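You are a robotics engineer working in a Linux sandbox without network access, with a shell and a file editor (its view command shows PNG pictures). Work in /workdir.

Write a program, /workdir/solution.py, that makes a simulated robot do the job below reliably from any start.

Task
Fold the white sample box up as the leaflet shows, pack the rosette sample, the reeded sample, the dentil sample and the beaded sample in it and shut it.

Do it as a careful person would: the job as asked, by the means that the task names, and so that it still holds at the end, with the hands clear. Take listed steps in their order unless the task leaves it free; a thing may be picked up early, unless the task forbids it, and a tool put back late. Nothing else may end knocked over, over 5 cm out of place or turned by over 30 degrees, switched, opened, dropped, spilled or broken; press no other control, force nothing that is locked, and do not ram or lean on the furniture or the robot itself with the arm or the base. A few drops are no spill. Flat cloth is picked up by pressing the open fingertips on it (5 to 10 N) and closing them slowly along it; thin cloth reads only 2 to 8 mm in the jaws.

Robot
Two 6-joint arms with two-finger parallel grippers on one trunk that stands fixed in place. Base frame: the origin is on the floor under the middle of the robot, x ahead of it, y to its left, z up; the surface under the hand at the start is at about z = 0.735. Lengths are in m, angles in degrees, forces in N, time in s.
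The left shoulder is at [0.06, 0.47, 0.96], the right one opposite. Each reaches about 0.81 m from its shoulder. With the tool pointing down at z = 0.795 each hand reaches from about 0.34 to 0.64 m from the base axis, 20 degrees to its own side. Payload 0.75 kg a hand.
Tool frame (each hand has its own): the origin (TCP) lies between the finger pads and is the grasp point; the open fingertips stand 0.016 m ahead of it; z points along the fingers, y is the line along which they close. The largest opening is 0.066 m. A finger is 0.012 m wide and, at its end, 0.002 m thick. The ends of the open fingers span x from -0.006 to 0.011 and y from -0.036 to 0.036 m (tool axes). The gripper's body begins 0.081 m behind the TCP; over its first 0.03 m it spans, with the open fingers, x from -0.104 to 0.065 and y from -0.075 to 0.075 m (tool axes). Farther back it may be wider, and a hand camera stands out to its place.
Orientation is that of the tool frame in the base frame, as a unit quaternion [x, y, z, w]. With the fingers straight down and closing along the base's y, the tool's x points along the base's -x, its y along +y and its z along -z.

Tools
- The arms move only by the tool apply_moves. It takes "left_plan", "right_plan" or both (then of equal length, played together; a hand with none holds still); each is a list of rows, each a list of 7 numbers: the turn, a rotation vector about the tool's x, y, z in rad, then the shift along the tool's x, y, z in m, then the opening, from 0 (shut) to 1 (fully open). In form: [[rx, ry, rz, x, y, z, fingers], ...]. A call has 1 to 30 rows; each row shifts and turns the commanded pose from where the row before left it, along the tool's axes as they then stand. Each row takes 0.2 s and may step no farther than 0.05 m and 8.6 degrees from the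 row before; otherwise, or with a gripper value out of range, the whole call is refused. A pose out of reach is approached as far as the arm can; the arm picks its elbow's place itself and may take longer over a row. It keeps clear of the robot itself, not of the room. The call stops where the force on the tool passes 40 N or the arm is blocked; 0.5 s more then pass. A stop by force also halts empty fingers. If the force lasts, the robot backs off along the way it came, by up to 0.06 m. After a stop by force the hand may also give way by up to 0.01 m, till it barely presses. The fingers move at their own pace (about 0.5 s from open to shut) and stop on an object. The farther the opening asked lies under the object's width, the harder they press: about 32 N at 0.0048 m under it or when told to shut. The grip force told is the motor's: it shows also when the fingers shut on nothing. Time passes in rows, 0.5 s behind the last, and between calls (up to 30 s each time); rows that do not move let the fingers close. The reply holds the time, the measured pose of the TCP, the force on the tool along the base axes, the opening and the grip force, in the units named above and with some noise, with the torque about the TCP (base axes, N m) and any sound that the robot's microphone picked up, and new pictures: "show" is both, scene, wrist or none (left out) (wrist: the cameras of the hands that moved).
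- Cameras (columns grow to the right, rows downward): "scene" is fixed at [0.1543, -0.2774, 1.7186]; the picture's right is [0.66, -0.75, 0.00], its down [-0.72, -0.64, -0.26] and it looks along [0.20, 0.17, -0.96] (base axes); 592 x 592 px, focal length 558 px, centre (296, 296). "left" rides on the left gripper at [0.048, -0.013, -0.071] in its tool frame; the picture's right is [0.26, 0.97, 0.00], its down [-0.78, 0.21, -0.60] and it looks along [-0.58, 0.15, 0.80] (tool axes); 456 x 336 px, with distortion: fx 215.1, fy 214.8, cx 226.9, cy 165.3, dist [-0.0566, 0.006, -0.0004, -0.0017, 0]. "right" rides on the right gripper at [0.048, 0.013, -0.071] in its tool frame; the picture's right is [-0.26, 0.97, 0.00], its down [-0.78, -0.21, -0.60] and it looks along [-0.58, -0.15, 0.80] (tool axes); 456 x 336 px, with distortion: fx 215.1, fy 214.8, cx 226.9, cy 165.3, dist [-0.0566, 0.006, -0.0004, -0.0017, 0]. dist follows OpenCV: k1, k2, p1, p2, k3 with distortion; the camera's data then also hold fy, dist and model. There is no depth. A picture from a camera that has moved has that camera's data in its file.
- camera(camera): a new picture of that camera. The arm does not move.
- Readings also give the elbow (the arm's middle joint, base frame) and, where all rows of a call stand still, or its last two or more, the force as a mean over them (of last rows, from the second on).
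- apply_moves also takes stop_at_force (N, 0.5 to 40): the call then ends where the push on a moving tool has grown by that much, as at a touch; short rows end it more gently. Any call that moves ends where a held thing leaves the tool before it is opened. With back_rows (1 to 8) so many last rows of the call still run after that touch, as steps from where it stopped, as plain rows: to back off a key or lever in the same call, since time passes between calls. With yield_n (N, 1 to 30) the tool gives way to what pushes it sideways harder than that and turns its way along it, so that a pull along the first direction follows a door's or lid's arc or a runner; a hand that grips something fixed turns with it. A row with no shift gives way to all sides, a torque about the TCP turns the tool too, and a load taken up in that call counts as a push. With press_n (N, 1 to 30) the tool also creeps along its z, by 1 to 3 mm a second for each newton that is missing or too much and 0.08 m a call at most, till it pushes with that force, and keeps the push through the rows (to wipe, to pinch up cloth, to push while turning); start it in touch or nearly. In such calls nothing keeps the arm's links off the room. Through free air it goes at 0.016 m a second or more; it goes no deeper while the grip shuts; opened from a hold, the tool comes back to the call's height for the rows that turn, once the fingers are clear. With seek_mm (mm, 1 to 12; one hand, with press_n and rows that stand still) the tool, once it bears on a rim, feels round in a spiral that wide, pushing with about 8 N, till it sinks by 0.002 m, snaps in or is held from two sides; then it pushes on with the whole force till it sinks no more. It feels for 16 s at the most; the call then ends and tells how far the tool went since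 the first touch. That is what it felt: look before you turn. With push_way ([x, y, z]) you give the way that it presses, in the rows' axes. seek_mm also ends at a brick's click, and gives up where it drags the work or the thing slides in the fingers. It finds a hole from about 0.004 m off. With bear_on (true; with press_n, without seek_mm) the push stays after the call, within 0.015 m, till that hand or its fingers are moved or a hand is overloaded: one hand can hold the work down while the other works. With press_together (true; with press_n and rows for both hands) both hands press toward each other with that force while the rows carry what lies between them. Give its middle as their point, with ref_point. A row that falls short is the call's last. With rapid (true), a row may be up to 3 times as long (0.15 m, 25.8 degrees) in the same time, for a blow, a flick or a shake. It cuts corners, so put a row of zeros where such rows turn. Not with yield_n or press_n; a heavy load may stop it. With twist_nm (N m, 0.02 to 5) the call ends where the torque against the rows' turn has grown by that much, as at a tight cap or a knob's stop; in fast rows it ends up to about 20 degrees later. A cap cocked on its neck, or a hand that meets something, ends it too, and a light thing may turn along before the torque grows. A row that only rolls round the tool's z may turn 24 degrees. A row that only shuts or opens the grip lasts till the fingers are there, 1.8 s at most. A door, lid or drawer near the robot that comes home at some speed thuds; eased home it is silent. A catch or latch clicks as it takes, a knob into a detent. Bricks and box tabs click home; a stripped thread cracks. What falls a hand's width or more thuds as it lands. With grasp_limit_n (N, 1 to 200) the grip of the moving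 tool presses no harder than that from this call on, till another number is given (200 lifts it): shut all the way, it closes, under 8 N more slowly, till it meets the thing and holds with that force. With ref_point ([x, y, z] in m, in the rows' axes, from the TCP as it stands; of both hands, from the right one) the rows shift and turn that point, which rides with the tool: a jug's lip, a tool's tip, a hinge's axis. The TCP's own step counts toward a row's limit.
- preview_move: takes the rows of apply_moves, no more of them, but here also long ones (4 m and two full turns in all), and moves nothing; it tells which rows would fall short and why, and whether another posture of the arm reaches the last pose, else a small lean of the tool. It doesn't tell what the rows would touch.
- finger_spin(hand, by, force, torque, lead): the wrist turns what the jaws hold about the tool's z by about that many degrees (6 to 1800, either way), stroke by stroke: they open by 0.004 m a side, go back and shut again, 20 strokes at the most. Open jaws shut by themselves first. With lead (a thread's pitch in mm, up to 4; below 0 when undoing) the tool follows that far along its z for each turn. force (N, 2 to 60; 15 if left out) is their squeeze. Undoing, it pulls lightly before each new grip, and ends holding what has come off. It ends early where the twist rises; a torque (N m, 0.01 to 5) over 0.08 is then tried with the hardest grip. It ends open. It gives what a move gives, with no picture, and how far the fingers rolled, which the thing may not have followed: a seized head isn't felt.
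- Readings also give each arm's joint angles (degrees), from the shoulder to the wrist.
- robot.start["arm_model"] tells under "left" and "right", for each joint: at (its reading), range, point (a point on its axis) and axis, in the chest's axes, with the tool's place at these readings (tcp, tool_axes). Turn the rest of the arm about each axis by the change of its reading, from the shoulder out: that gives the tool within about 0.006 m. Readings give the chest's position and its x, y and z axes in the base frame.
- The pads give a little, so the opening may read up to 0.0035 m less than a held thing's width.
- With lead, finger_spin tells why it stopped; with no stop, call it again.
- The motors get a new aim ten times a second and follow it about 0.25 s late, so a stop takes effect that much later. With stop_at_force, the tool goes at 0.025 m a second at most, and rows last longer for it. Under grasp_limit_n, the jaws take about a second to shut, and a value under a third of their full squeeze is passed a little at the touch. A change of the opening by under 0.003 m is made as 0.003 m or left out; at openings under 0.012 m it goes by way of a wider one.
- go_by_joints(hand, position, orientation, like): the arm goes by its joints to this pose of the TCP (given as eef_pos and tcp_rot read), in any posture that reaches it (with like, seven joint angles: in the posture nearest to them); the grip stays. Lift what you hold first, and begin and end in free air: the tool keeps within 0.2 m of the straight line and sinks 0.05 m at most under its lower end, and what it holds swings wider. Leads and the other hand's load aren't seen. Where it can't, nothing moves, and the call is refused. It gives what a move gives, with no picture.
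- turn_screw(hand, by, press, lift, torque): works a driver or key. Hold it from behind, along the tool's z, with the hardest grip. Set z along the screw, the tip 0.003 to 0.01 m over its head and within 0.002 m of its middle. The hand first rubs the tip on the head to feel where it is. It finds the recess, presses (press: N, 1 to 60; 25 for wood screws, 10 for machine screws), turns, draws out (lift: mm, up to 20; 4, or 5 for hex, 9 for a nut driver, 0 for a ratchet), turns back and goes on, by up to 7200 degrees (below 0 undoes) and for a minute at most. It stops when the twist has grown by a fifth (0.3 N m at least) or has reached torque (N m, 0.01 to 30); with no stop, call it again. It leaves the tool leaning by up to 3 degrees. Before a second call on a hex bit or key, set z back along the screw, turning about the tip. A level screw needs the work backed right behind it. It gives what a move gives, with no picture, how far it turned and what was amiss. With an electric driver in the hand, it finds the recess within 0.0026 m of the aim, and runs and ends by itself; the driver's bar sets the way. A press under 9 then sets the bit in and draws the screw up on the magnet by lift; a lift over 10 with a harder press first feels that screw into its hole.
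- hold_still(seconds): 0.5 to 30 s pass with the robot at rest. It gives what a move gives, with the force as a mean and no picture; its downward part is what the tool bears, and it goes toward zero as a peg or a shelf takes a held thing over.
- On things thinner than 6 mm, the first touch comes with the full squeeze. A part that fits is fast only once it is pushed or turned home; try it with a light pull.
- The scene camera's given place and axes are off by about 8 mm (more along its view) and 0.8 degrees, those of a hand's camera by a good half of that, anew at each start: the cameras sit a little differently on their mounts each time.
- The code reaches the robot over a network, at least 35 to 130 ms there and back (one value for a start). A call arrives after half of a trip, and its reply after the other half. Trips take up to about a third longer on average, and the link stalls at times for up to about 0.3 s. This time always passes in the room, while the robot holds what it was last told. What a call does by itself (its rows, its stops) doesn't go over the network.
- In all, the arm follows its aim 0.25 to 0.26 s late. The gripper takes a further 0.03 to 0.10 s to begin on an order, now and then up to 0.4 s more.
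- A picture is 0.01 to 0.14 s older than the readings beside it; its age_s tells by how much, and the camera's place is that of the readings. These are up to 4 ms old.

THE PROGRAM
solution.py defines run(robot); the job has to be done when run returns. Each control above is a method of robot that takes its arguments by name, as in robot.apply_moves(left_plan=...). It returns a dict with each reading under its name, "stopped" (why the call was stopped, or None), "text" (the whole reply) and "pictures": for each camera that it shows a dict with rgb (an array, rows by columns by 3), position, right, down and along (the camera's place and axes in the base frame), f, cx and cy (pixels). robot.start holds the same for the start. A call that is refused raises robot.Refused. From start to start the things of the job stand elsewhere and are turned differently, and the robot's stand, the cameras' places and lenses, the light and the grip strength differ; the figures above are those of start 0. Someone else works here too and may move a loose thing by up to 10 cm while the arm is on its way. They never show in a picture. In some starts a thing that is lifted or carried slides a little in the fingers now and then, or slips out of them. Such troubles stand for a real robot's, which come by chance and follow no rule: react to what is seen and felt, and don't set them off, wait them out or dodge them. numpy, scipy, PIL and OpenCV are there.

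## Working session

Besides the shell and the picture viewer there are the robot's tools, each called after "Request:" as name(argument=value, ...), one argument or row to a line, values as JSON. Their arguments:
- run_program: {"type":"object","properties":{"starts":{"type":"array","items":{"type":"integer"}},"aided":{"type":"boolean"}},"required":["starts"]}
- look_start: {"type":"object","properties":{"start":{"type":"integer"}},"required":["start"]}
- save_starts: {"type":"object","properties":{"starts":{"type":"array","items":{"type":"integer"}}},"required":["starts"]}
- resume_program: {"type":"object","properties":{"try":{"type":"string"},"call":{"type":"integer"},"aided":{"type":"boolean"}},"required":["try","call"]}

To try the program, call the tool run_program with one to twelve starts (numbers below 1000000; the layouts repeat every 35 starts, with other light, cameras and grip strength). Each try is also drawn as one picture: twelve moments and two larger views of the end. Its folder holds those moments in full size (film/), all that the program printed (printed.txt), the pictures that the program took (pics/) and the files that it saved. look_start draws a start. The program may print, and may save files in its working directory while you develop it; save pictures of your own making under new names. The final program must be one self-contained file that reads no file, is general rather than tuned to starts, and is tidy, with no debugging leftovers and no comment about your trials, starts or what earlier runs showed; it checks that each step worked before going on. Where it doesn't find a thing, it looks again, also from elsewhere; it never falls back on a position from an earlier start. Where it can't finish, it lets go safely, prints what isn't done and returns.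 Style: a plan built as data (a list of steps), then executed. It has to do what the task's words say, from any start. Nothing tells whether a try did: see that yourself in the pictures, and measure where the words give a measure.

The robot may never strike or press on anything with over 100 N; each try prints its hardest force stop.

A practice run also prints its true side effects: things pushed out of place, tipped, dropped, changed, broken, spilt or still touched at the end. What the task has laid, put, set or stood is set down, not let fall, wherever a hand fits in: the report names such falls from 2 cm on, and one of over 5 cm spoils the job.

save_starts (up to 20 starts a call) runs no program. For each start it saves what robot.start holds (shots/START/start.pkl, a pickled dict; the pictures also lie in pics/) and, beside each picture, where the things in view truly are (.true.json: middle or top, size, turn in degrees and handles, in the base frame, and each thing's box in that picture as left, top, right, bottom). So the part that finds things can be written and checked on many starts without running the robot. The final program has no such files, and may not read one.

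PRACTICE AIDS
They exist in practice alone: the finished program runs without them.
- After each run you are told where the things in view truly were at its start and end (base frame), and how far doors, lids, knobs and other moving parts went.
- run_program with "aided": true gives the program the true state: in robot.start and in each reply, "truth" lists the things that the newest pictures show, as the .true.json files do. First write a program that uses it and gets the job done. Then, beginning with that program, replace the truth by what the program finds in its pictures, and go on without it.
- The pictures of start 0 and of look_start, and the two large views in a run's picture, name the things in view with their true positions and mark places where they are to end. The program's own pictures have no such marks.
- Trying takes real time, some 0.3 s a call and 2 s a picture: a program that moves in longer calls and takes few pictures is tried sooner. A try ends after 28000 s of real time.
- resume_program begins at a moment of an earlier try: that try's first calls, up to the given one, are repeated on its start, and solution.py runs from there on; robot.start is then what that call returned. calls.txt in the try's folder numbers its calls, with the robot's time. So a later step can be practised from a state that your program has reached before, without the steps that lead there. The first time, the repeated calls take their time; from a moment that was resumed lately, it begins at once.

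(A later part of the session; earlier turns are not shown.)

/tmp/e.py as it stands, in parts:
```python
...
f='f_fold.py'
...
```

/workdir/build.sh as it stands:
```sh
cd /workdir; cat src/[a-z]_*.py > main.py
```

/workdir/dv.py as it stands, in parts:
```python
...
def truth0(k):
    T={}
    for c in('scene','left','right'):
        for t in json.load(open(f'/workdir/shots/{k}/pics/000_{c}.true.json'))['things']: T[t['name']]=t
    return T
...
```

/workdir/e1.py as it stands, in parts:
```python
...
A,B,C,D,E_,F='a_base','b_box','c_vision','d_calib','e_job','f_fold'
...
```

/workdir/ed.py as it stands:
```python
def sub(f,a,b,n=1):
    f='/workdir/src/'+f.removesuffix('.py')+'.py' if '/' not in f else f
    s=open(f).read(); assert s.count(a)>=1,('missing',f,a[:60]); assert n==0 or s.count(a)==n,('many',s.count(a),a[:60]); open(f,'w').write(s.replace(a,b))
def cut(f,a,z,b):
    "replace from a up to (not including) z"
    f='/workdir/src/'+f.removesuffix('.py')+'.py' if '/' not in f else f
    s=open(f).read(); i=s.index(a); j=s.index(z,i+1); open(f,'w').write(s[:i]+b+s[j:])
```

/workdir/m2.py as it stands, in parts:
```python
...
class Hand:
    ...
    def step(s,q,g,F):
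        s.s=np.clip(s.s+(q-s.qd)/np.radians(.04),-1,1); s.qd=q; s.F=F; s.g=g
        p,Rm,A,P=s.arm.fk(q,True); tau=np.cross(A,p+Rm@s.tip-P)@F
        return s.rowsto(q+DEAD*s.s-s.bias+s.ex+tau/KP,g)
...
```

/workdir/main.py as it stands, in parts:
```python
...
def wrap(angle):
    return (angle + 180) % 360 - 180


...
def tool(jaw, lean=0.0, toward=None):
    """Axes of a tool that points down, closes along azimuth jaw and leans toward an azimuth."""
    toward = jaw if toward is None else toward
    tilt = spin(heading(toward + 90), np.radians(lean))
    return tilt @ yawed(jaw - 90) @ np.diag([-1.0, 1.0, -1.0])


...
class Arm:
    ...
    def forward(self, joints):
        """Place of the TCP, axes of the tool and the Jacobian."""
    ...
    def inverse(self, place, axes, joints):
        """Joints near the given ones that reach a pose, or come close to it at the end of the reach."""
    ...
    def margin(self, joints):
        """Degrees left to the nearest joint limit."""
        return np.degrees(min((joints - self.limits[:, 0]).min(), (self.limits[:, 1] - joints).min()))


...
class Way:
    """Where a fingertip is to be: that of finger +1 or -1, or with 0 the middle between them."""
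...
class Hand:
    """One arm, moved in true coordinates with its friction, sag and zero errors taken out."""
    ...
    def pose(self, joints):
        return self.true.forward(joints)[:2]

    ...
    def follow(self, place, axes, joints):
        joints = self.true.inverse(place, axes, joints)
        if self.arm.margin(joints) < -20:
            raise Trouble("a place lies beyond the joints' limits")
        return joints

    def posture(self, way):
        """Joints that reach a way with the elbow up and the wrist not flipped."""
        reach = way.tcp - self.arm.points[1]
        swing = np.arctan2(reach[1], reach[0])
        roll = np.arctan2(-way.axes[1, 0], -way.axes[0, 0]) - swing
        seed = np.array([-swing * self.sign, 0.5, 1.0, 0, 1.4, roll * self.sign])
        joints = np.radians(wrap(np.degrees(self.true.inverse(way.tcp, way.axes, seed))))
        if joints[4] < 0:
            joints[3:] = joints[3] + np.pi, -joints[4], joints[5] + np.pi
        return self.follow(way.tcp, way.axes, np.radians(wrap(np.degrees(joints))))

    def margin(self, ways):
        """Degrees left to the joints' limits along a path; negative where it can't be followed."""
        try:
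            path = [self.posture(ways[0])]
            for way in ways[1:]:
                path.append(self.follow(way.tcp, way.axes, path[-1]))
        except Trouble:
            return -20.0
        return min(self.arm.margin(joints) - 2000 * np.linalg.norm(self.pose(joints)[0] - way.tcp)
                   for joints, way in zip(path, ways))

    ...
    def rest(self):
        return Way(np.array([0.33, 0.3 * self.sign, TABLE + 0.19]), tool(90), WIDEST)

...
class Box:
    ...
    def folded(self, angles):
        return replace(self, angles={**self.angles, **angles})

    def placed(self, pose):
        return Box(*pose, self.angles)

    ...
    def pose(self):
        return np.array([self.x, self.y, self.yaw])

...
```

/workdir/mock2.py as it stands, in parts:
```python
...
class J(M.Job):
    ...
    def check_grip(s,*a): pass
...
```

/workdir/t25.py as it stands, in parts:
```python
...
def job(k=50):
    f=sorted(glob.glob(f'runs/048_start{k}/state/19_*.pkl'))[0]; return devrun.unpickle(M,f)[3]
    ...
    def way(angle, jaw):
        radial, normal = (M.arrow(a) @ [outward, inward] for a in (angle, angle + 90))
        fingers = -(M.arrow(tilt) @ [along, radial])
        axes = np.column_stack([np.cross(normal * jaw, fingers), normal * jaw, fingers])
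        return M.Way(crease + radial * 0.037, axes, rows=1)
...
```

```bash
cd /workdir; python3 - <<'E'
from ed import *
cut('a_base','''    def posture(self, way):''','''    def margin(self, ways):''','''    def posture(self, way):
        """Joints that reach a way with the elbow up and the wrist not flipped."""
        arm = self.true
        shoulder, elbow, wrist = arm.points[[1, 2, 4]]
        length = np.linalg.norm(elbow - shoulder) + np.linalg.norm(wrist - elbow)

        def bearing(point):
            x, y, z = reach = point - shoulder
            slope = np.arccos(min(0.99, np.linalg.norm(reach) / length))
            return np.array([-self.sign * np.arctan2(y, x), -np.arctan2(z, np.hypot(x, y)) - slope, 2 * slope])

        goal = way.tcp + way.axes @ arm.tool.T @ (wrist - arm.tcp)
        joints = np.append(arm.rest[:3] + bearing(goal) - bearing(wrist), np.zeros(3))
        turn = Rotation.from_matrix(arm.forward(joints)[1].T @ way.axes)
        joints[3:] = turn.as_euler("ZYZ") * [-self.sign, 1, -self.sign]
        return self.follow(way.tcp, way.axes, joints)

''')
E
sh build.sh; cat mock2.py; cat > t27.py <<'E'
from t25 import *
def old(self, way):
    reach = way.tcp - self.arm.points[1]
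    swing = np.arctan2(reach[1], reach[0])
    roll = np.arctan2(-way.axes[1, 0], -way.axes[0, 0]) - swing
    seed = np.array([-swing * self.sign, 0.5, 1.0, 0, 1.4, roll * self.sign])
    joints = np.radians(M.wrap(np.degrees(self.true.inverse(way.tcp, way.axes, seed))))
    if joints[4] < 0:
        joints[3:] = joints[3] + np.pi, -joints[4], joints[5] + np.pi
    return self.follow(way.tcp, way.axes, np.radians(M.wrap(np.degrees(joints))))
rng=np.random.default_rng(0); import collections; C=collections.Counter()
for k in(50,52):
  j=job(k)
  for h in(j.left,j.right):
    for i in range(600):
        q=rng.uniform(*np.radians([[-20,-20,25,-170,8,-170],[100,65,160,170,120,170]])); p,a=h.pose(q)
        if a[2,2]>0.2: continue
        w=M.Way(p+a@M.FINGERTIP,a); r=[]
        for f in(old,M.Hand.posture):
            try: r.append('ok' if np.abs(f(h,w)-q).max()<.01 else 'other')
            except M.Trouble: r.append('fail')
        C[tuple(r)]+=1
        if r[1]!='ok': print(h.side,np.degrees(q),r)
print(C)
E
python3 t27.py | tail -30
```

```text
import sys,pickle,json,traceback,numpy as np
from scipy.spatial import cKDTree
import main as M
from dv import truth0
from mock import BODY,FING,NF
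from kin import Arm,qof,R
def cloud(arm,q,op):
    p,Rm=arm.fk(q); F=FING+[0,op/2,0]; return p+np.vstack([F,F*[1,-1,1],BODY])@Rm.T
class Mock:
    class Refused(Exception): pass
    def __init__(s,k):
        s.start=pickle.load(open(f'/workdir/shots/{k}/start.pkl','rb')); s.o=dict(s.start); s.arm={h:Arm(s.start,h) for h in('left','right')}
        s.q={h:qof(s.start,h) for h in s.arm}; s.cloud={h:cloud(s.arm[h],s.q[h],.066) for h in s.arm}; s.n=0; s.t=0; s.pics=0; s.seen=set()
        s.o['stopped']=None; s.o['text']=''
    def apply_moves(s,**kw):
        s.o=dict(s.o); s.n+=1; worst={}; plans={h:kw[h+'_plan'] for h in s.arm if kw.get(h+'_plan')}; P={h:s.arm[h].fk(s.q[h]) for h in plans}
        N=len(list(plans.values())[0]); assert N<=30; s.t+=.2*N+.5
        for i in range(N):
            for h,rows in plans.items():
                r=rows[i]; assert np.linalg.norm(r[3:6])<=.05 and np.linalg.norm(r[:3])<=np.radians(8.6) and 0<=r[6]<=1
                p,Rm=P[h]; P[h]=p,Rm=p+Rm@r[3:6],Rm@R.from_rotvec(r[:3]).as_matrix(); s.q[h],e=s.arm[h].ik(p,Rm,s.q[h])
                s.cloud[h]=C=cloud(s.arm[h],s.q[h],r[6]*.066); other=s.cloud['left' if h=='right' else 'right']
                d={'slab':np.maximum(C[:,0]-.18,C[:,2]-.833).min(),'table':C[NF:,2].min()-.735,'hands':cKDTree(other).query(C)[0].min()-.008,'leaflet':.61+.012-C[:,0].max(),
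                   'limit':np.degrees(min((s.q[h]-s.arm[h].lim[:,0]).min(),(s.arm[h].lim[:,1]-s.q[h]).min()))/1e3+.006}
                if s.job.box['left side']>50: d['body-box']=cKDTree(s.job.box.rim(p)[0]).query(C[NF:])[0].min()
                if not any(w in s.name for w in('tray','pack','calibrate')):
                    rr=np.hypot(*(C[:,:2]-M.ASIDE).T); d['tray']=min(np.maximum(rr-.145,C[:,2]-.747).min(),np.maximum(rr-.095,C[:,2]-.757).min())
                for k,v in d.items(): worst[k]=min(v,worst.get(k,1))
                s.o[h+'_eef_pos']=list(p); s.o[h+'_opening']=r[6]*.066; s.o[h+'_joint angles']=list(np.insert(np.degrees(s.q[h]),2,0)); s.o[h+'_finger_force']=10
        bad={k:round(v*1e3)-6*(k=='limit') for k,v in worst.items() if v<.012}
        if bad:
            fr=[f for f in traceback.extract_stack() if f.filename.endswith('main.py') and f.name not in('play','send','move','attempt','run')]
            key=(tuple(f.lineno for f in fr),tuple(bad))
            if key not in s.seen: s.seen.add(key); print(' ',s.name,list(plans),bad,[f'{f.name}:{f.lineno}' for f in fr][-3:])
        return s.o
    def go_by_joints(s,hand,like,position,**k):
        s.q[hand]=np.radians(np.delete(like,2)); s.o=dict(s.o); s.o[hand+'_joint angles']=like; s.o[hand+'_eef_pos']=position; s.cloud[hand]=cloud(s.arm[hand],s.q[hand],.066); return s.o
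    def hold_still(s,seconds): s.n+=1; s.t+=seconds; return s.o
class J(M.Job):
    def picture(s,hand,way=None):
        if way: hand.travel(way,s.headroom)
        s.rig.robot.pics+=1
    def scene(s): return None
    def find_box(s): t=T['white sample box']; s.box=M.Box(*t['centre'][:2],t['yaw'])
    def calibrate(s,n):
        for h in(s.left,s.right):
            s.park()
            for w in s.postures(h,n): s.picture(h,w)
        s.park()
    def read_box(s,views): return M.Fit(s.box,None,None,200,1)
    def lock_front(s):
        w=s.rig.wait; s.rig.wait=lambda t:(setattr(s.rig,'clicks',s.rig.clicks+2),w(t)); super().lock_front(); s.rig.wait=w
    def check_grip(s,*a): pass
def ft(view,middle,span): return (job.tray if job.tray is not None else np.r_[T['sample tray']['centre'][:2],T['sample tray']['yaw']]),1
def fs(view,name,middle,span):
    t=T[name+' sample']; return np.r_[np.array(t['centre'][:2])-T['sample tray']['centre'][:2]+job.tray[:2],t['yaw']],1
M.find_tray,M.find_sample=ft,fs; M.SLACK=M.DROOP=np.zeros(6); M.SLACK_GAIN=0; M.STIFFNESS=1e9
for k in map(int,sys.argv[1].split(',')):
    T=truth0(k); r=Mock(k); job=r.job=J(r); job.rig.clicks=2
    if 'sample tray' not in T or len([n for n in T if n.endswith('sample')])<4: T={**truth0(12),**T}
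    for step in M.PLAN[:int(sys.argv[2]) if sys.argv[2:] else None]:
        r.name=step.name
        try: getattr(job,step.action.__name__)(*step.arguments)
        except M.Trouble as e: print('  TROUBLE',step.name,e,[f'{f.name}:{f.lineno}' for f in traceback.extract_tb(e.__traceback__)][1:5])
    print(k,'calls',r.n,'pics',r.pics,'t',round(r.t))
right [  99.  -20.   29. -140.   87. -167.] ['other', 'other']
right [ 45. -20.  29.  19. 117. 148.] ['other', 'other']
Counter({('ok', 'ok'): 1609, ('fail', 'ok'): 44, ('other', 'ok'): 10, ('other', 'other'): 2})
```

```bash
cd /workdir; python3 - <<'E'
s=open('mock2.py').read()
s=s.replace("    def check_grip(s,*a): pass\n","""    def check_grip(s,*a): pass
    def jitter(s,station):
        off=s.box.pose-station
        if np.abs(off[:2]).max()<.002 and abs(M.wrap(off[2]))<6:
            e=RNG.choice([-1,1],3)*RNG.uniform(.5,1,3)*[.0135,.0135,6.8]; s.box=s.box.placed(np.array(station)+e); s.rig.robot.off=np.round(e*[1e3,1e3,1]).astype(int).tolist()
    def slide(s,st): super().slide(st); s.jitter(st)
    def carry(s,st): super().carry(st); s.jitter(st)
    def raise_back(s): super().raise_back(); s.box=s.box.folded({'back wall':RNG.uniform(38,48),'lid':RNG.uniform(-3,5),'lid flap':RNG.uniform(-5,22)})
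""")
s=s.replace("    T=truth0(k);","    RNG=np.random.default_rng(k+int(os.environ.get('SEED',0))); T=truth0(k);").replace("import sys,","import os,sys,")
s=s.replace("s.seen=set()","s.seen=set(); s.off=0").replace("print(' ',s.name,list(plans),bad,","print(' ',s.off,s.name,list(plans),bad,").replace("print('  TROUBLE',step.name,e,","print('  TROUBLE',r.off,step.name,e,")
s=s.replace("if v<.012}","if v<{'limit':.002,'leaflet':-.03}.get(k,.003)}")
open('mock3.py','w').write(s)
E
(time python3 mock3.py 0,1,2,3,4,5,6,7,8,9,10,11 > /tmp/m3a.txt 2>&1) 2>&1 | grep real & (python3 mock3.py 12,13,14,15,16,17,18,19,20,21,22,23 > /tmp/m3b.txt 2>&1); wait; cat /tmp/m3a.txt /tmp/m3b.txt | cut -c1-190 | head -120
```

```text
real	0m25.868s
  [7, 13, -4] fold the right wing ['left'] {'body-box': 2} ['fold_wing:1521', 'roll_panel:1353']
  [7, 13, -4] fold the right wing ['left'] {'body-box': 2} ['fold_wing:1521', 'roll_panel:1356']
Traceback (most recent call last):
  File "/workdir/mock3.py", line 70, in <module>
    try: getattr(job,step.action.__name__)(*step.arguments)
         ~~~~~~~~~~~~~~~~~~~~~~~~~~~~~~~~~^^^^^^^^^^^^^^^^^
  File "/workdir/main.py", line 1573, in pack
    box, width, pose = self.box, kind.size[1], self.look_for_sample(name)
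                                               ~~~~~~~~~~~~~~~~~~~~^^^^^^
  File "/workdir/main.py", line 1565, in look_for_sample
    self.patterns[name] = relief(view, pose, (SAMPLES[name].size[:2] * 400).astype(int))
                          ~~~~~~^^^^^^^^^^^^^^^^^^^^^^^^^^^^^^^^^^^^^^^^^^^^^^^^^^^^^^^^
  File "/workdir/main.py", line 826, in relief
    shade = np.log(sample(view.colour[..., 1], view.camera.project(points)) + 0.1).reshape(u.shape)
                          ^^^^^^^^^^^
AttributeError: 'NoneType' object has no attribute 'colour'
  [-10, 7, 4] fold the right wing ['left'] {'body-box': 2} ['fold_wing:1521', 'roll_panel:1353']
  [-10, 7, 4] fold the left wing ['left'] {'slab': 3} ['fold_wing:1521', 'roll_panel:1352', 'grip:1184']
Traceback (most recent call last):
  File "/workdir/mock3.py", line 70, in <module>
    try: getattr(job,step.action.__name__)(*step.arguments)
         ~~~~~~~~~~~~~~~~~~~~~~~~~~~~~~~~~^^^^^^^^^^^^^^^^^
  File "/workdir/main.py", line 1573, in pack
    box, width, pose = self.box, kind.size[1], self.look_for_sample(name)
                                               ~~~~~~~~~~~~~~~~~~~~^^^^^^
  File "/workdir/main.py", line 1565, in look_for_sample
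    self.patterns[name] = relief(view, pose, (SAMPLES[name].size[:2] * 400).astype(int))
                          ~~~~~~^^^^^^^^^^^^^^^^^^^^^^^^^^^^^^^^^^^^^^^^^^^^^^^^^^^^^^^^
  File "/workdir/main.py", line 826, in relief
    shade = np.log(sample(view.colour[..., 1], view.camera.project(points)) + 0.1).reshape(u.shape)
                          ^^^^^^^^^^^
AttributeError: 'NoneType' object has no attribute 'colour'
```

```bash
cd /workdir; sed -i 's/^M.find_tray,M.find_sample=ft,fs;/M.relief=lambda *a:0; M.find_tray,M.find_sample=ft,fs;/' mock2.py mock3.py
(python3 mock3.py 0,1,2,3,4,5,6,7,8,9,10,11,24,25,26,27,28 > /tmp/m3a.txt 2>&1) & (python3 mock3.py 12,13,14,15,16,17,18,19,20,21,22,23,29,30,31,32,33,34 > /tmp/m3b.txt 2>&1); wait; cat /tmp/m3a.txt /tmp/m3b.txt | grep -v calls | grep -v "wing.*body-box" | cut -c1-170 | sort -t']' -k2 | head -100;  cat /tmp/m3a.txt /tmp/m3b.txt | grep -c calls; cat /tmp/m3a.txt /tmp/m3b.txt | grep -o "wing.*body-box': [0-9]*" | sort | uniq -c
```

```text
Still running in the background as job /tmp/bash_jobs.1000/83ae116adc23 (pid 10467).
```

```bash
cat /tmp/bash_jobs.1000/83ae116adc23/stdout
```

```text
  [-9, -13, 5] fold the left wing ['left'] {'slab': -2} ['fold_wing:1521', 'roll_panel:1352', 'grip:1184']
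  [-9, -13, 5] fold the left wing ['left'] {'slab': -2} ['fold_wing:1521', 'roll_panel:1352', 'grip:1186']
  [-10, -9, 6] fold the left wing ['left'] {'slab': 0} ['fold_wing:1521', 'roll_panel:1352', 'grip:1184']
  [-11, -7, 7] fold the left wing ['left'] {'slab': 2} ['fold_wing:1521', 'roll_panel:1352', 'grip:1184']
  [-10, 7, 4] fold the left wing ['left'] {'slab': 3} ['fold_wing:1521', 'roll_panel:1352', 'grip:1184']
  [11, 12, -4] fold the right wing ['left'] {'leaflet': -31} ['roll_panel:1352', 'grip:1183', 'travel:360']
  [12, 12, -4] fold the right wing ['left'] {'leaflet': -34} ['roll_panel:1352', 'grip:1183', 'travel:360']
  [9, 11, -6] fold the right wing ['left'] {'leaflet': -41} ['roll_panel:1352', 'grip:1183', 'travel:360']
  [11, 13, -5] fold the right wing ['left'] {'leaflet': -42} ['roll_panel:1352', 'grip:1183', 'travel:360']
  [10, -9, -4] make room for the tray ['right'] {'body-box': 0} ['push_box_away:1710']
  [11, 13, 4] make room for the tray ['right'] {'body-box': 0} ['push_box_away:1710']
  [7, -7, 6] make room for the tray ['right'] {'body-box': 0} ['push_box_away:1710']
  [-10, 10, -6] make room for the tray ['right'] {'body-box': 1} ['push_box_away:1710']
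  [-12, -12, 4] make room for the tray ['right'] {'body-box': 1} ['push_box_away:1710']
  [-12, -7, 7] make room for the tray ['right'] {'body-box': 1} ['push_box_away:1710']
  [-8, 10, -7] make room for the tray ['right'] {'body-box': 1} ['push_box_away:1710']
  [7, 8, -5] make room for the tray ['right'] {'body-box': 1} ['push_box_away:1710']
  [9, -7, 5] make room for the tray ['right'] {'body-box': 1} ['push_box_away:1710']
  [9, -9, 4] make room for the tray ['right'] {'body-box': 1} ['push_box_away:1710']
  [-11, 8, -6] make room for the tray ['right'] {'body-box': 2} ['push_box_away:1710']
  [7, 11, 6] make room for the tray ['right'] {'body-box': 2} ['push_box_away:1710']
  [7, -12, 6] make room for the tray ['right'] {'body-box': 3} ['push_box_away:1710']
  [-10, 13, -4] pack the beaded sample ['right'] {'leaflet': -44} ['close_view:1545', 'view_of:1015', 'travel:360']
  [-10, 13, -4] pack the beaded sample ['right'] {'leaflet': -44} ['pack:1579', 'grip:1183', 'travel:360']
  [-10, 7, 4] pack the beaded sample ['right'] {'leaflet': -52} ['close_view:1545', 'view_of:1015', 'travel:360']
  [-10, 7, 4] pack the beaded sample ['right'] {'leaflet': -52} ['pack:1579', 'grip:1183', 'travel:360']
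  [11, 13, 4] pack the beaded sample ['right'] {'leaflet': -54} ['close_view:1545', 'view_of:1015', 'travel:360']
  [11, 13, 4] pack the beaded sample ['right'] {'leaflet': -54} ['pack:1579', 'grip:1183', 'travel:360']
  [-10, -9, 6] pack the beaded sample ['right'] {'leaflet': -55} ['close_view:1545', 'view_of:1015', 'travel:360']
  [-9, -13, 5] pack the beaded sample ['right'] {'leaflet': -55} ['close_view:1545', 'view_of:1015', 'travel:360']
  [-10, -9, 6] pack the beaded sample ['right'] {'leaflet': -55} ['pack:1579', 'grip:1183', 'travel:360']
  [-9, -13, 5] pack the beaded sample ['right'] {'leaflet': -55} ['pack:1579', 'grip:1183', 'travel:360']
  [-11, -7, 7] pack the beaded sample ['right'] {'leaflet': -56} ['close_view:1545', 'view_of:1015', 'travel:360']
  [7, -7, 6] pack the beaded sample ['right'] {'leaflet': -56} ['close_view:1545', 'view_of:1015', 'travel:360']
  [-11, -7, 7] pack the beaded sample ['right'] {'leaflet': -56} ['pack:1579', 'grip:1183', 'travel:360']
  [7, -7, 6] pack the beaded sample ['right'] {'leaflet': -56} ['pack:1579', 'grip:1183', 'travel:360']
  [-12, 7, 5] pack the beaded sample ['right'] {'leaflet': -84} ['close_view:1545', 'view_of:1015', 'travel:360']
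  [-12, 7, 5] pack the beaded sample ['right'] {'leaflet': -84} ['pack:1579', 'grip:1183', 'travel:360']
  [11, 12, -4] pack the dentil sample ['right'] {'leaflet': -38} ['close_view:1545', 'view_of:1015', 'travel:360']
  [11, 12, -4] pack the dentil sample ['right'] {'leaflet': -38} ['pack:1579', 'grip:1183', 'travel:360']
  [10, -9, -4] pack the dentil sample ['right'] {'leaflet': -50} ['close_view:1545', 'view_of:1015', 'travel:360']
  [10, -9, -4] pack the dentil sample ['right'] {'leaflet': -50} ['pack:1579', 'grip:1183', 'travel:360']
  [-10, 10, -5] pack the dentil sample ['right'] {'leaflet': -52} ['close_view:1545', 'view_of:1015', 'travel:360']
  [-10, 10, -5] pack the dentil sample ['right'] {'leaflet': -52} ['pack:1579', 'grip:1183', 'travel:360']
  [-10, 10, -6] pack the dentil sample ['right'] {'leaflet': -54} ['close_view:1545', 'view_of:1015', 'travel:360']
  [-10, 10, -6] pack the dentil sample ['right'] {'leaflet': -54} ['pack:1579', 'grip:1183', 'travel:360']
  [13, -12, -4] pack the dentil sample ['right'] {'leaflet': -57} ['pack:1579', 'grip:1183', 'travel:360']
  [13, -12, -4] pack the dentil sample ['right'] {'leaflet': -63} ['close_view:1545', 'view_of:1015', 'travel:360']
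  [-7, -8, 4] pack the dentil sample ['right'] {'leaflet': -68} ['pack:1579', 'grip:1183', 'travel:360']
  [-12, 10, -7] pack the dentil sample ['right'] {'leaflet': -77} ['pack:1579', 'grip:1183', 'travel:360']
  [-12, -12, 4] pack the reeded sample ['right'] {'leaflet': -38} ['close_view:1545', 'view_of:1015', 'travel:360']
  [-12, -12, 4] pack the reeded sample ['right'] {'leaflet': -38} ['pack:1579', 'grip:1183', 'travel:360']
  [7, -12, 6] pack the reeded sample ['right'] {'leaflet': -39} ['close_view:1545', 'view_of:1015', 'travel:360']
  [7, -12, 6] pack the reeded sample ['right'] {'leaflet': -39} ['pack:1579', 'grip:1183', 'travel:360']
  [-13, -9, -6] pack the reeded sample ['right'] {'leaflet': -47} ['close_view:1545', 'view_of:1015', 'travel:360']
  [-13, -9, -6] pack the reeded sample ['right'] {'leaflet': -47} ['pack:1579', 'grip:1183', 'travel:360']
  [7, 8, -5] pack the reeded sample ['right'] {'leaflet': -49} ['close_view:1545', 'view_of:1015', 'travel:360']
  [9, -9, 4] pack the reeded sample ['right'] {'leaflet': -49} ['close_view:1545', 'view_of:1015', 'travel:360']
  [7, 8, -5] pack the reeded sample ['right'] {'leaflet': -49} ['pack:1579', 'grip:1183', 'travel:360']
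  [9, -9, 4] pack the reeded sample ['right'] {'leaflet': -49} ['pack:1579', 'grip:1183', 'travel:360']
  [-8, 10, -6] pack the reeded sample ['right'] {'leaflet': -50} ['close_view:1545', 'view_of:1015', 'travel:360']
  [9, 11, -6] pack the reeded sample ['right'] {'leaflet': -50} ['close_view:1545', 'view_of:1015', 'travel:360']
  [-8, 10, -6] pack the reeded sample ['right'] {'leaflet': -50} ['pack:1579', 'grip:1183', 'travel:360']
  [9, 11, -6] pack the reeded sample ['right'] {'leaflet': -50} ['pack:1579', 'grip:1183', 'travel:360']
  [7, 11, 6] pack the reeded sample ['right'] {'leaflet': -53} ['close_view:1545', 'view_of:1015', 'travel:360']
  [7, 11, 6] pack the reeded sample ['right'] {'leaflet': -53} ['pack:1579', 'grip:1183', 'travel:360']
  [7, 13, -4] pack the reeded sample ['right'] {'leaflet': -92} ['close_view:1545', 'view_of:1015', 'travel:360']
  [7, 13, -4] pack the reeded sample ['right'] {'leaflet': -92} ['pack:1579', 'grip:1183', 'travel:360']
  [-11, -13, -6] pack the rosette sample ['right'] {'leaflet': -34} ['close_view:1545', 'view_of:1015', 'travel:360']
  [-11, -13, -6] pack the rosette sample ['right'] {'leaflet': -34} ['pack:1579', 'grip:1183', 'travel:360']
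  [10, 11, 4] pack the rosette sample ['right'] {'leaflet': -38} ['close_view:1545', 'view_of:1015', 'travel:360']
  [12, 12, -4] pack the rosette sample ['right'] {'leaflet': -38} ['close_view:1545', 'view_of:1015', 'travel:360']
  [10, 11, 4] pack the rosette sample ['right'] {'leaflet': -38} ['pack:1579', 'grip:1183', 'travel:360']
  [12, 12, -4] pack the rosette sample ['right'] {'leaflet': -38} ['pack:1579', 'grip:1183', 'travel:360']
  [10, -11, 7] pack the rosette sample ['right'] {'leaflet': -43} ['close_view:1545', 'view_of:1015', 'travel:360']
  [10, -11, 7] pack the rosette sample ['right'] {'leaflet': -43} ['pack:1579', 'grip:1183', 'travel:360']
  [-11, 8, -6] pack the rosette sample ['right'] {'leaflet': -46} ['close_view:1545', 'view_of:1015', 'travel:360']
  [-11, 8, -6] pack the rosette sample ['right'] {'leaflet': -46} ['pack:1579', 'grip:1183', 'travel:360']
  [9, -7, 5] pack the rosette sample ['right'] {'leaflet': -47} ['close_view:1545', 'view_of:1015', 'travel:360']
  [9, -7, 5] pack the rosette sample ['right'] {'leaflet': -47} ['pack:1579', 'grip:1183', 'travel:360']
  [-12, -7, 7] pack the rosette sample ['right'] {'leaflet': -48} ['close_view:1545', 'view_of:1015', 'travel:360']
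  [-12, -7, 7] pack the rosette sample ['right'] {'leaflet': -48} ['pack:1579', 'grip:1183', 'travel:360']
  [-7, -8, 4] pack the rosette sample ['right'] {'leaflet': -49} ['close_view:1545', 'view_of:1015', 'travel:360']
  [-12, 10, -7] pack the rosette sample ['right'] {'leaflet': -51} ['close_view:1545', 'view_of:1015', 'travel:360']
  [-10, -10, -5] pack the rosette sample ['right'] {'leaflet': -52} ['close_view:1545', 'view_of:1015', 'travel:360']
  [-10, -10, -5] pack the rosette sample ['right'] {'leaflet': -52} ['pack:1579', 'grip:1183', 'travel:360']
  [-12, -13, 6] pack the rosette sample ['right'] {'leaflet': -55} ['close_view:1545', 'view_of:1015', 'travel:360']
  [11, 13, -5] pack the rosette sample ['right'] {'leaflet': -55} ['close_view:1545', 'view_of:1015', 'travel:360']
  [-12, -13, 6] pack the rosette sample ['right'] {'leaflet': -55} ['pack:1579', 'grip:1183', 'travel:360']
  [11, 13, -5] pack the rosette sample ['right'] {'leaflet': -55} ['pack:1579', 'grip:1183', 'travel:360']
  [-8, 10, -7] pack the rosette sample ['right'] {'leaflet': -56} ['close_view:1545', 'view_of:1015', 'travel:360']
  [-8, 10, -7] pack the rosette sample ['right'] {'leaflet': -56} ['pack:1579', 'grip:1183', 'travel:360']
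  [7, 13, -4] shut the box ['left'] {'body-box': 0} ['shut:1682', 'lower_lid:1623']
  [-10, -9, 6] shut the box ['left'] {'body-box': 0} ['shut:1682', 'lower_lid:1628']
  [10, -9, -4] shut the box ['left'] {'body-box': 0} ['shut:1682', 'lower_lid:1628']
  [10, 11, 4] shut the box ['left'] {'body-box': 0} ['shut:1682', 'lower_lid:1628']
  [13, -12, -4] shut the box ['left'] {'body-box': 0} ['shut:1682', 'lower_lid:1628']
  [-10, -9, 6] shut the box ['left'] {'body-box': 1} ['shut:1682', 'lower_lid:1623']
  [-11, -13, -6] shut the box ['left'] {'body-box': 1} ['shut:1682', 'lower_lid:1623']
  [-12, -12, 4] shut the box ['left'] {'body-box': 1} ['shut:1682', 'lower_lid:1623']
35
      3 wing ['left'] {'body-box': 1
     44 wing ['left'] {'body-box': 2
      2 wing ['left'] {'body-box': 3
```

```bash
cd /workdir; cat /tmp/m3a.txt /tmp/m3b.txt | grep -E "TROUBLE|limit|hands|table|'tray'" | cut -c1-200 | head -20; python3 - <<'E'
from dv import truth0
import collections
C=collections.Counter()
for k in range(35):
    T=truth0(k)
    for n,t in T.items():
        if 'box' not in n and 'sample' not in n: print(k,n,t.get('centre'),t.get('size'),t.get('yaw'))
E
```

```text
(no output)
```

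View /workdir/runs/052_start108/film.png

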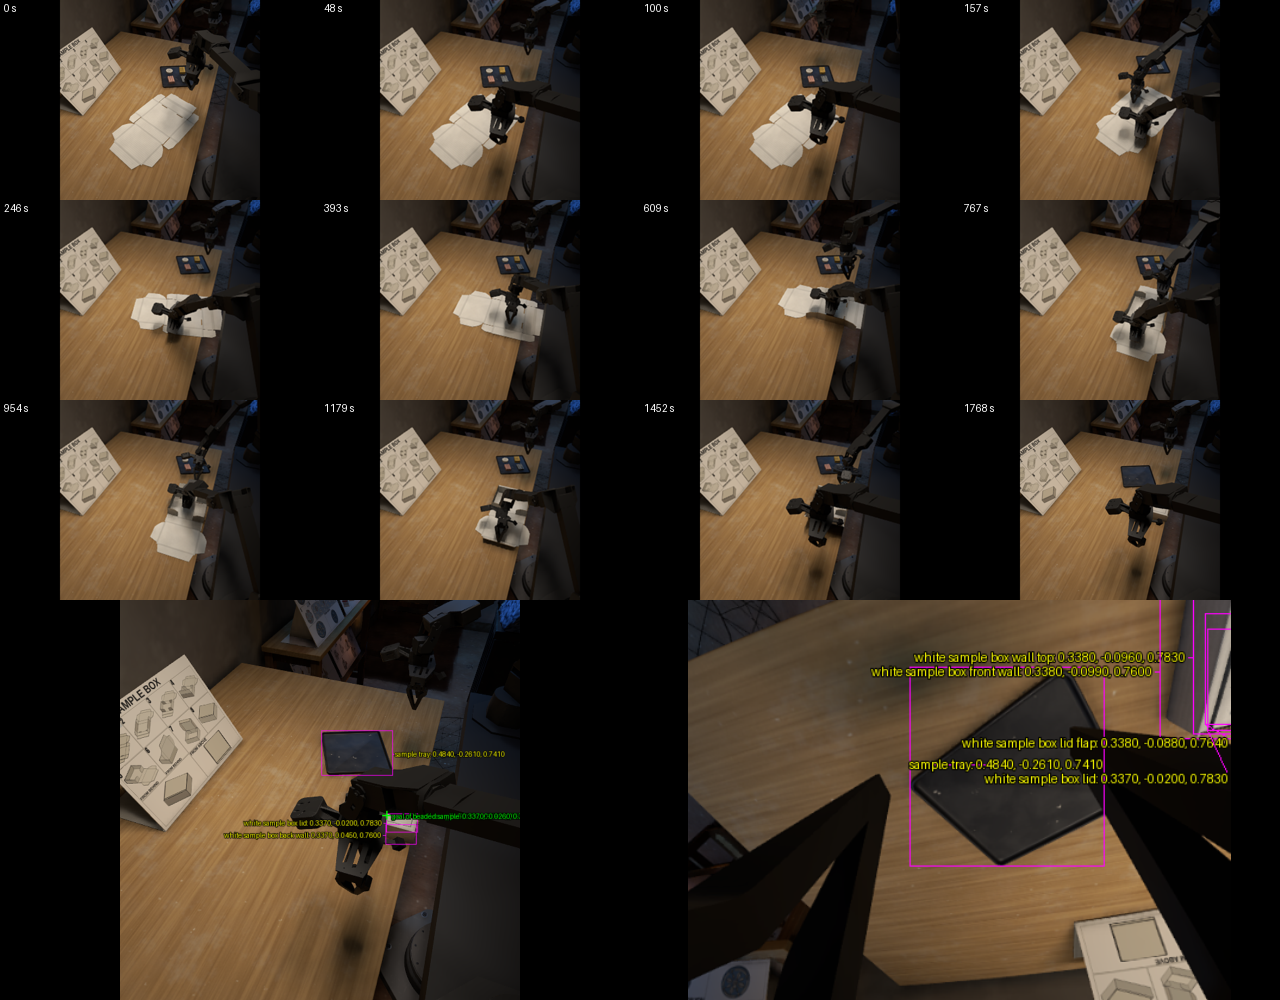

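```bash
cd /workdir; cp /tmp/wrapper.py solution.py; cat solution.py
```

```text
import sys; sys.path.insert(0,'/workdir')
import devrun
def run(robot): devrun.go(robot,cheat=False)
```

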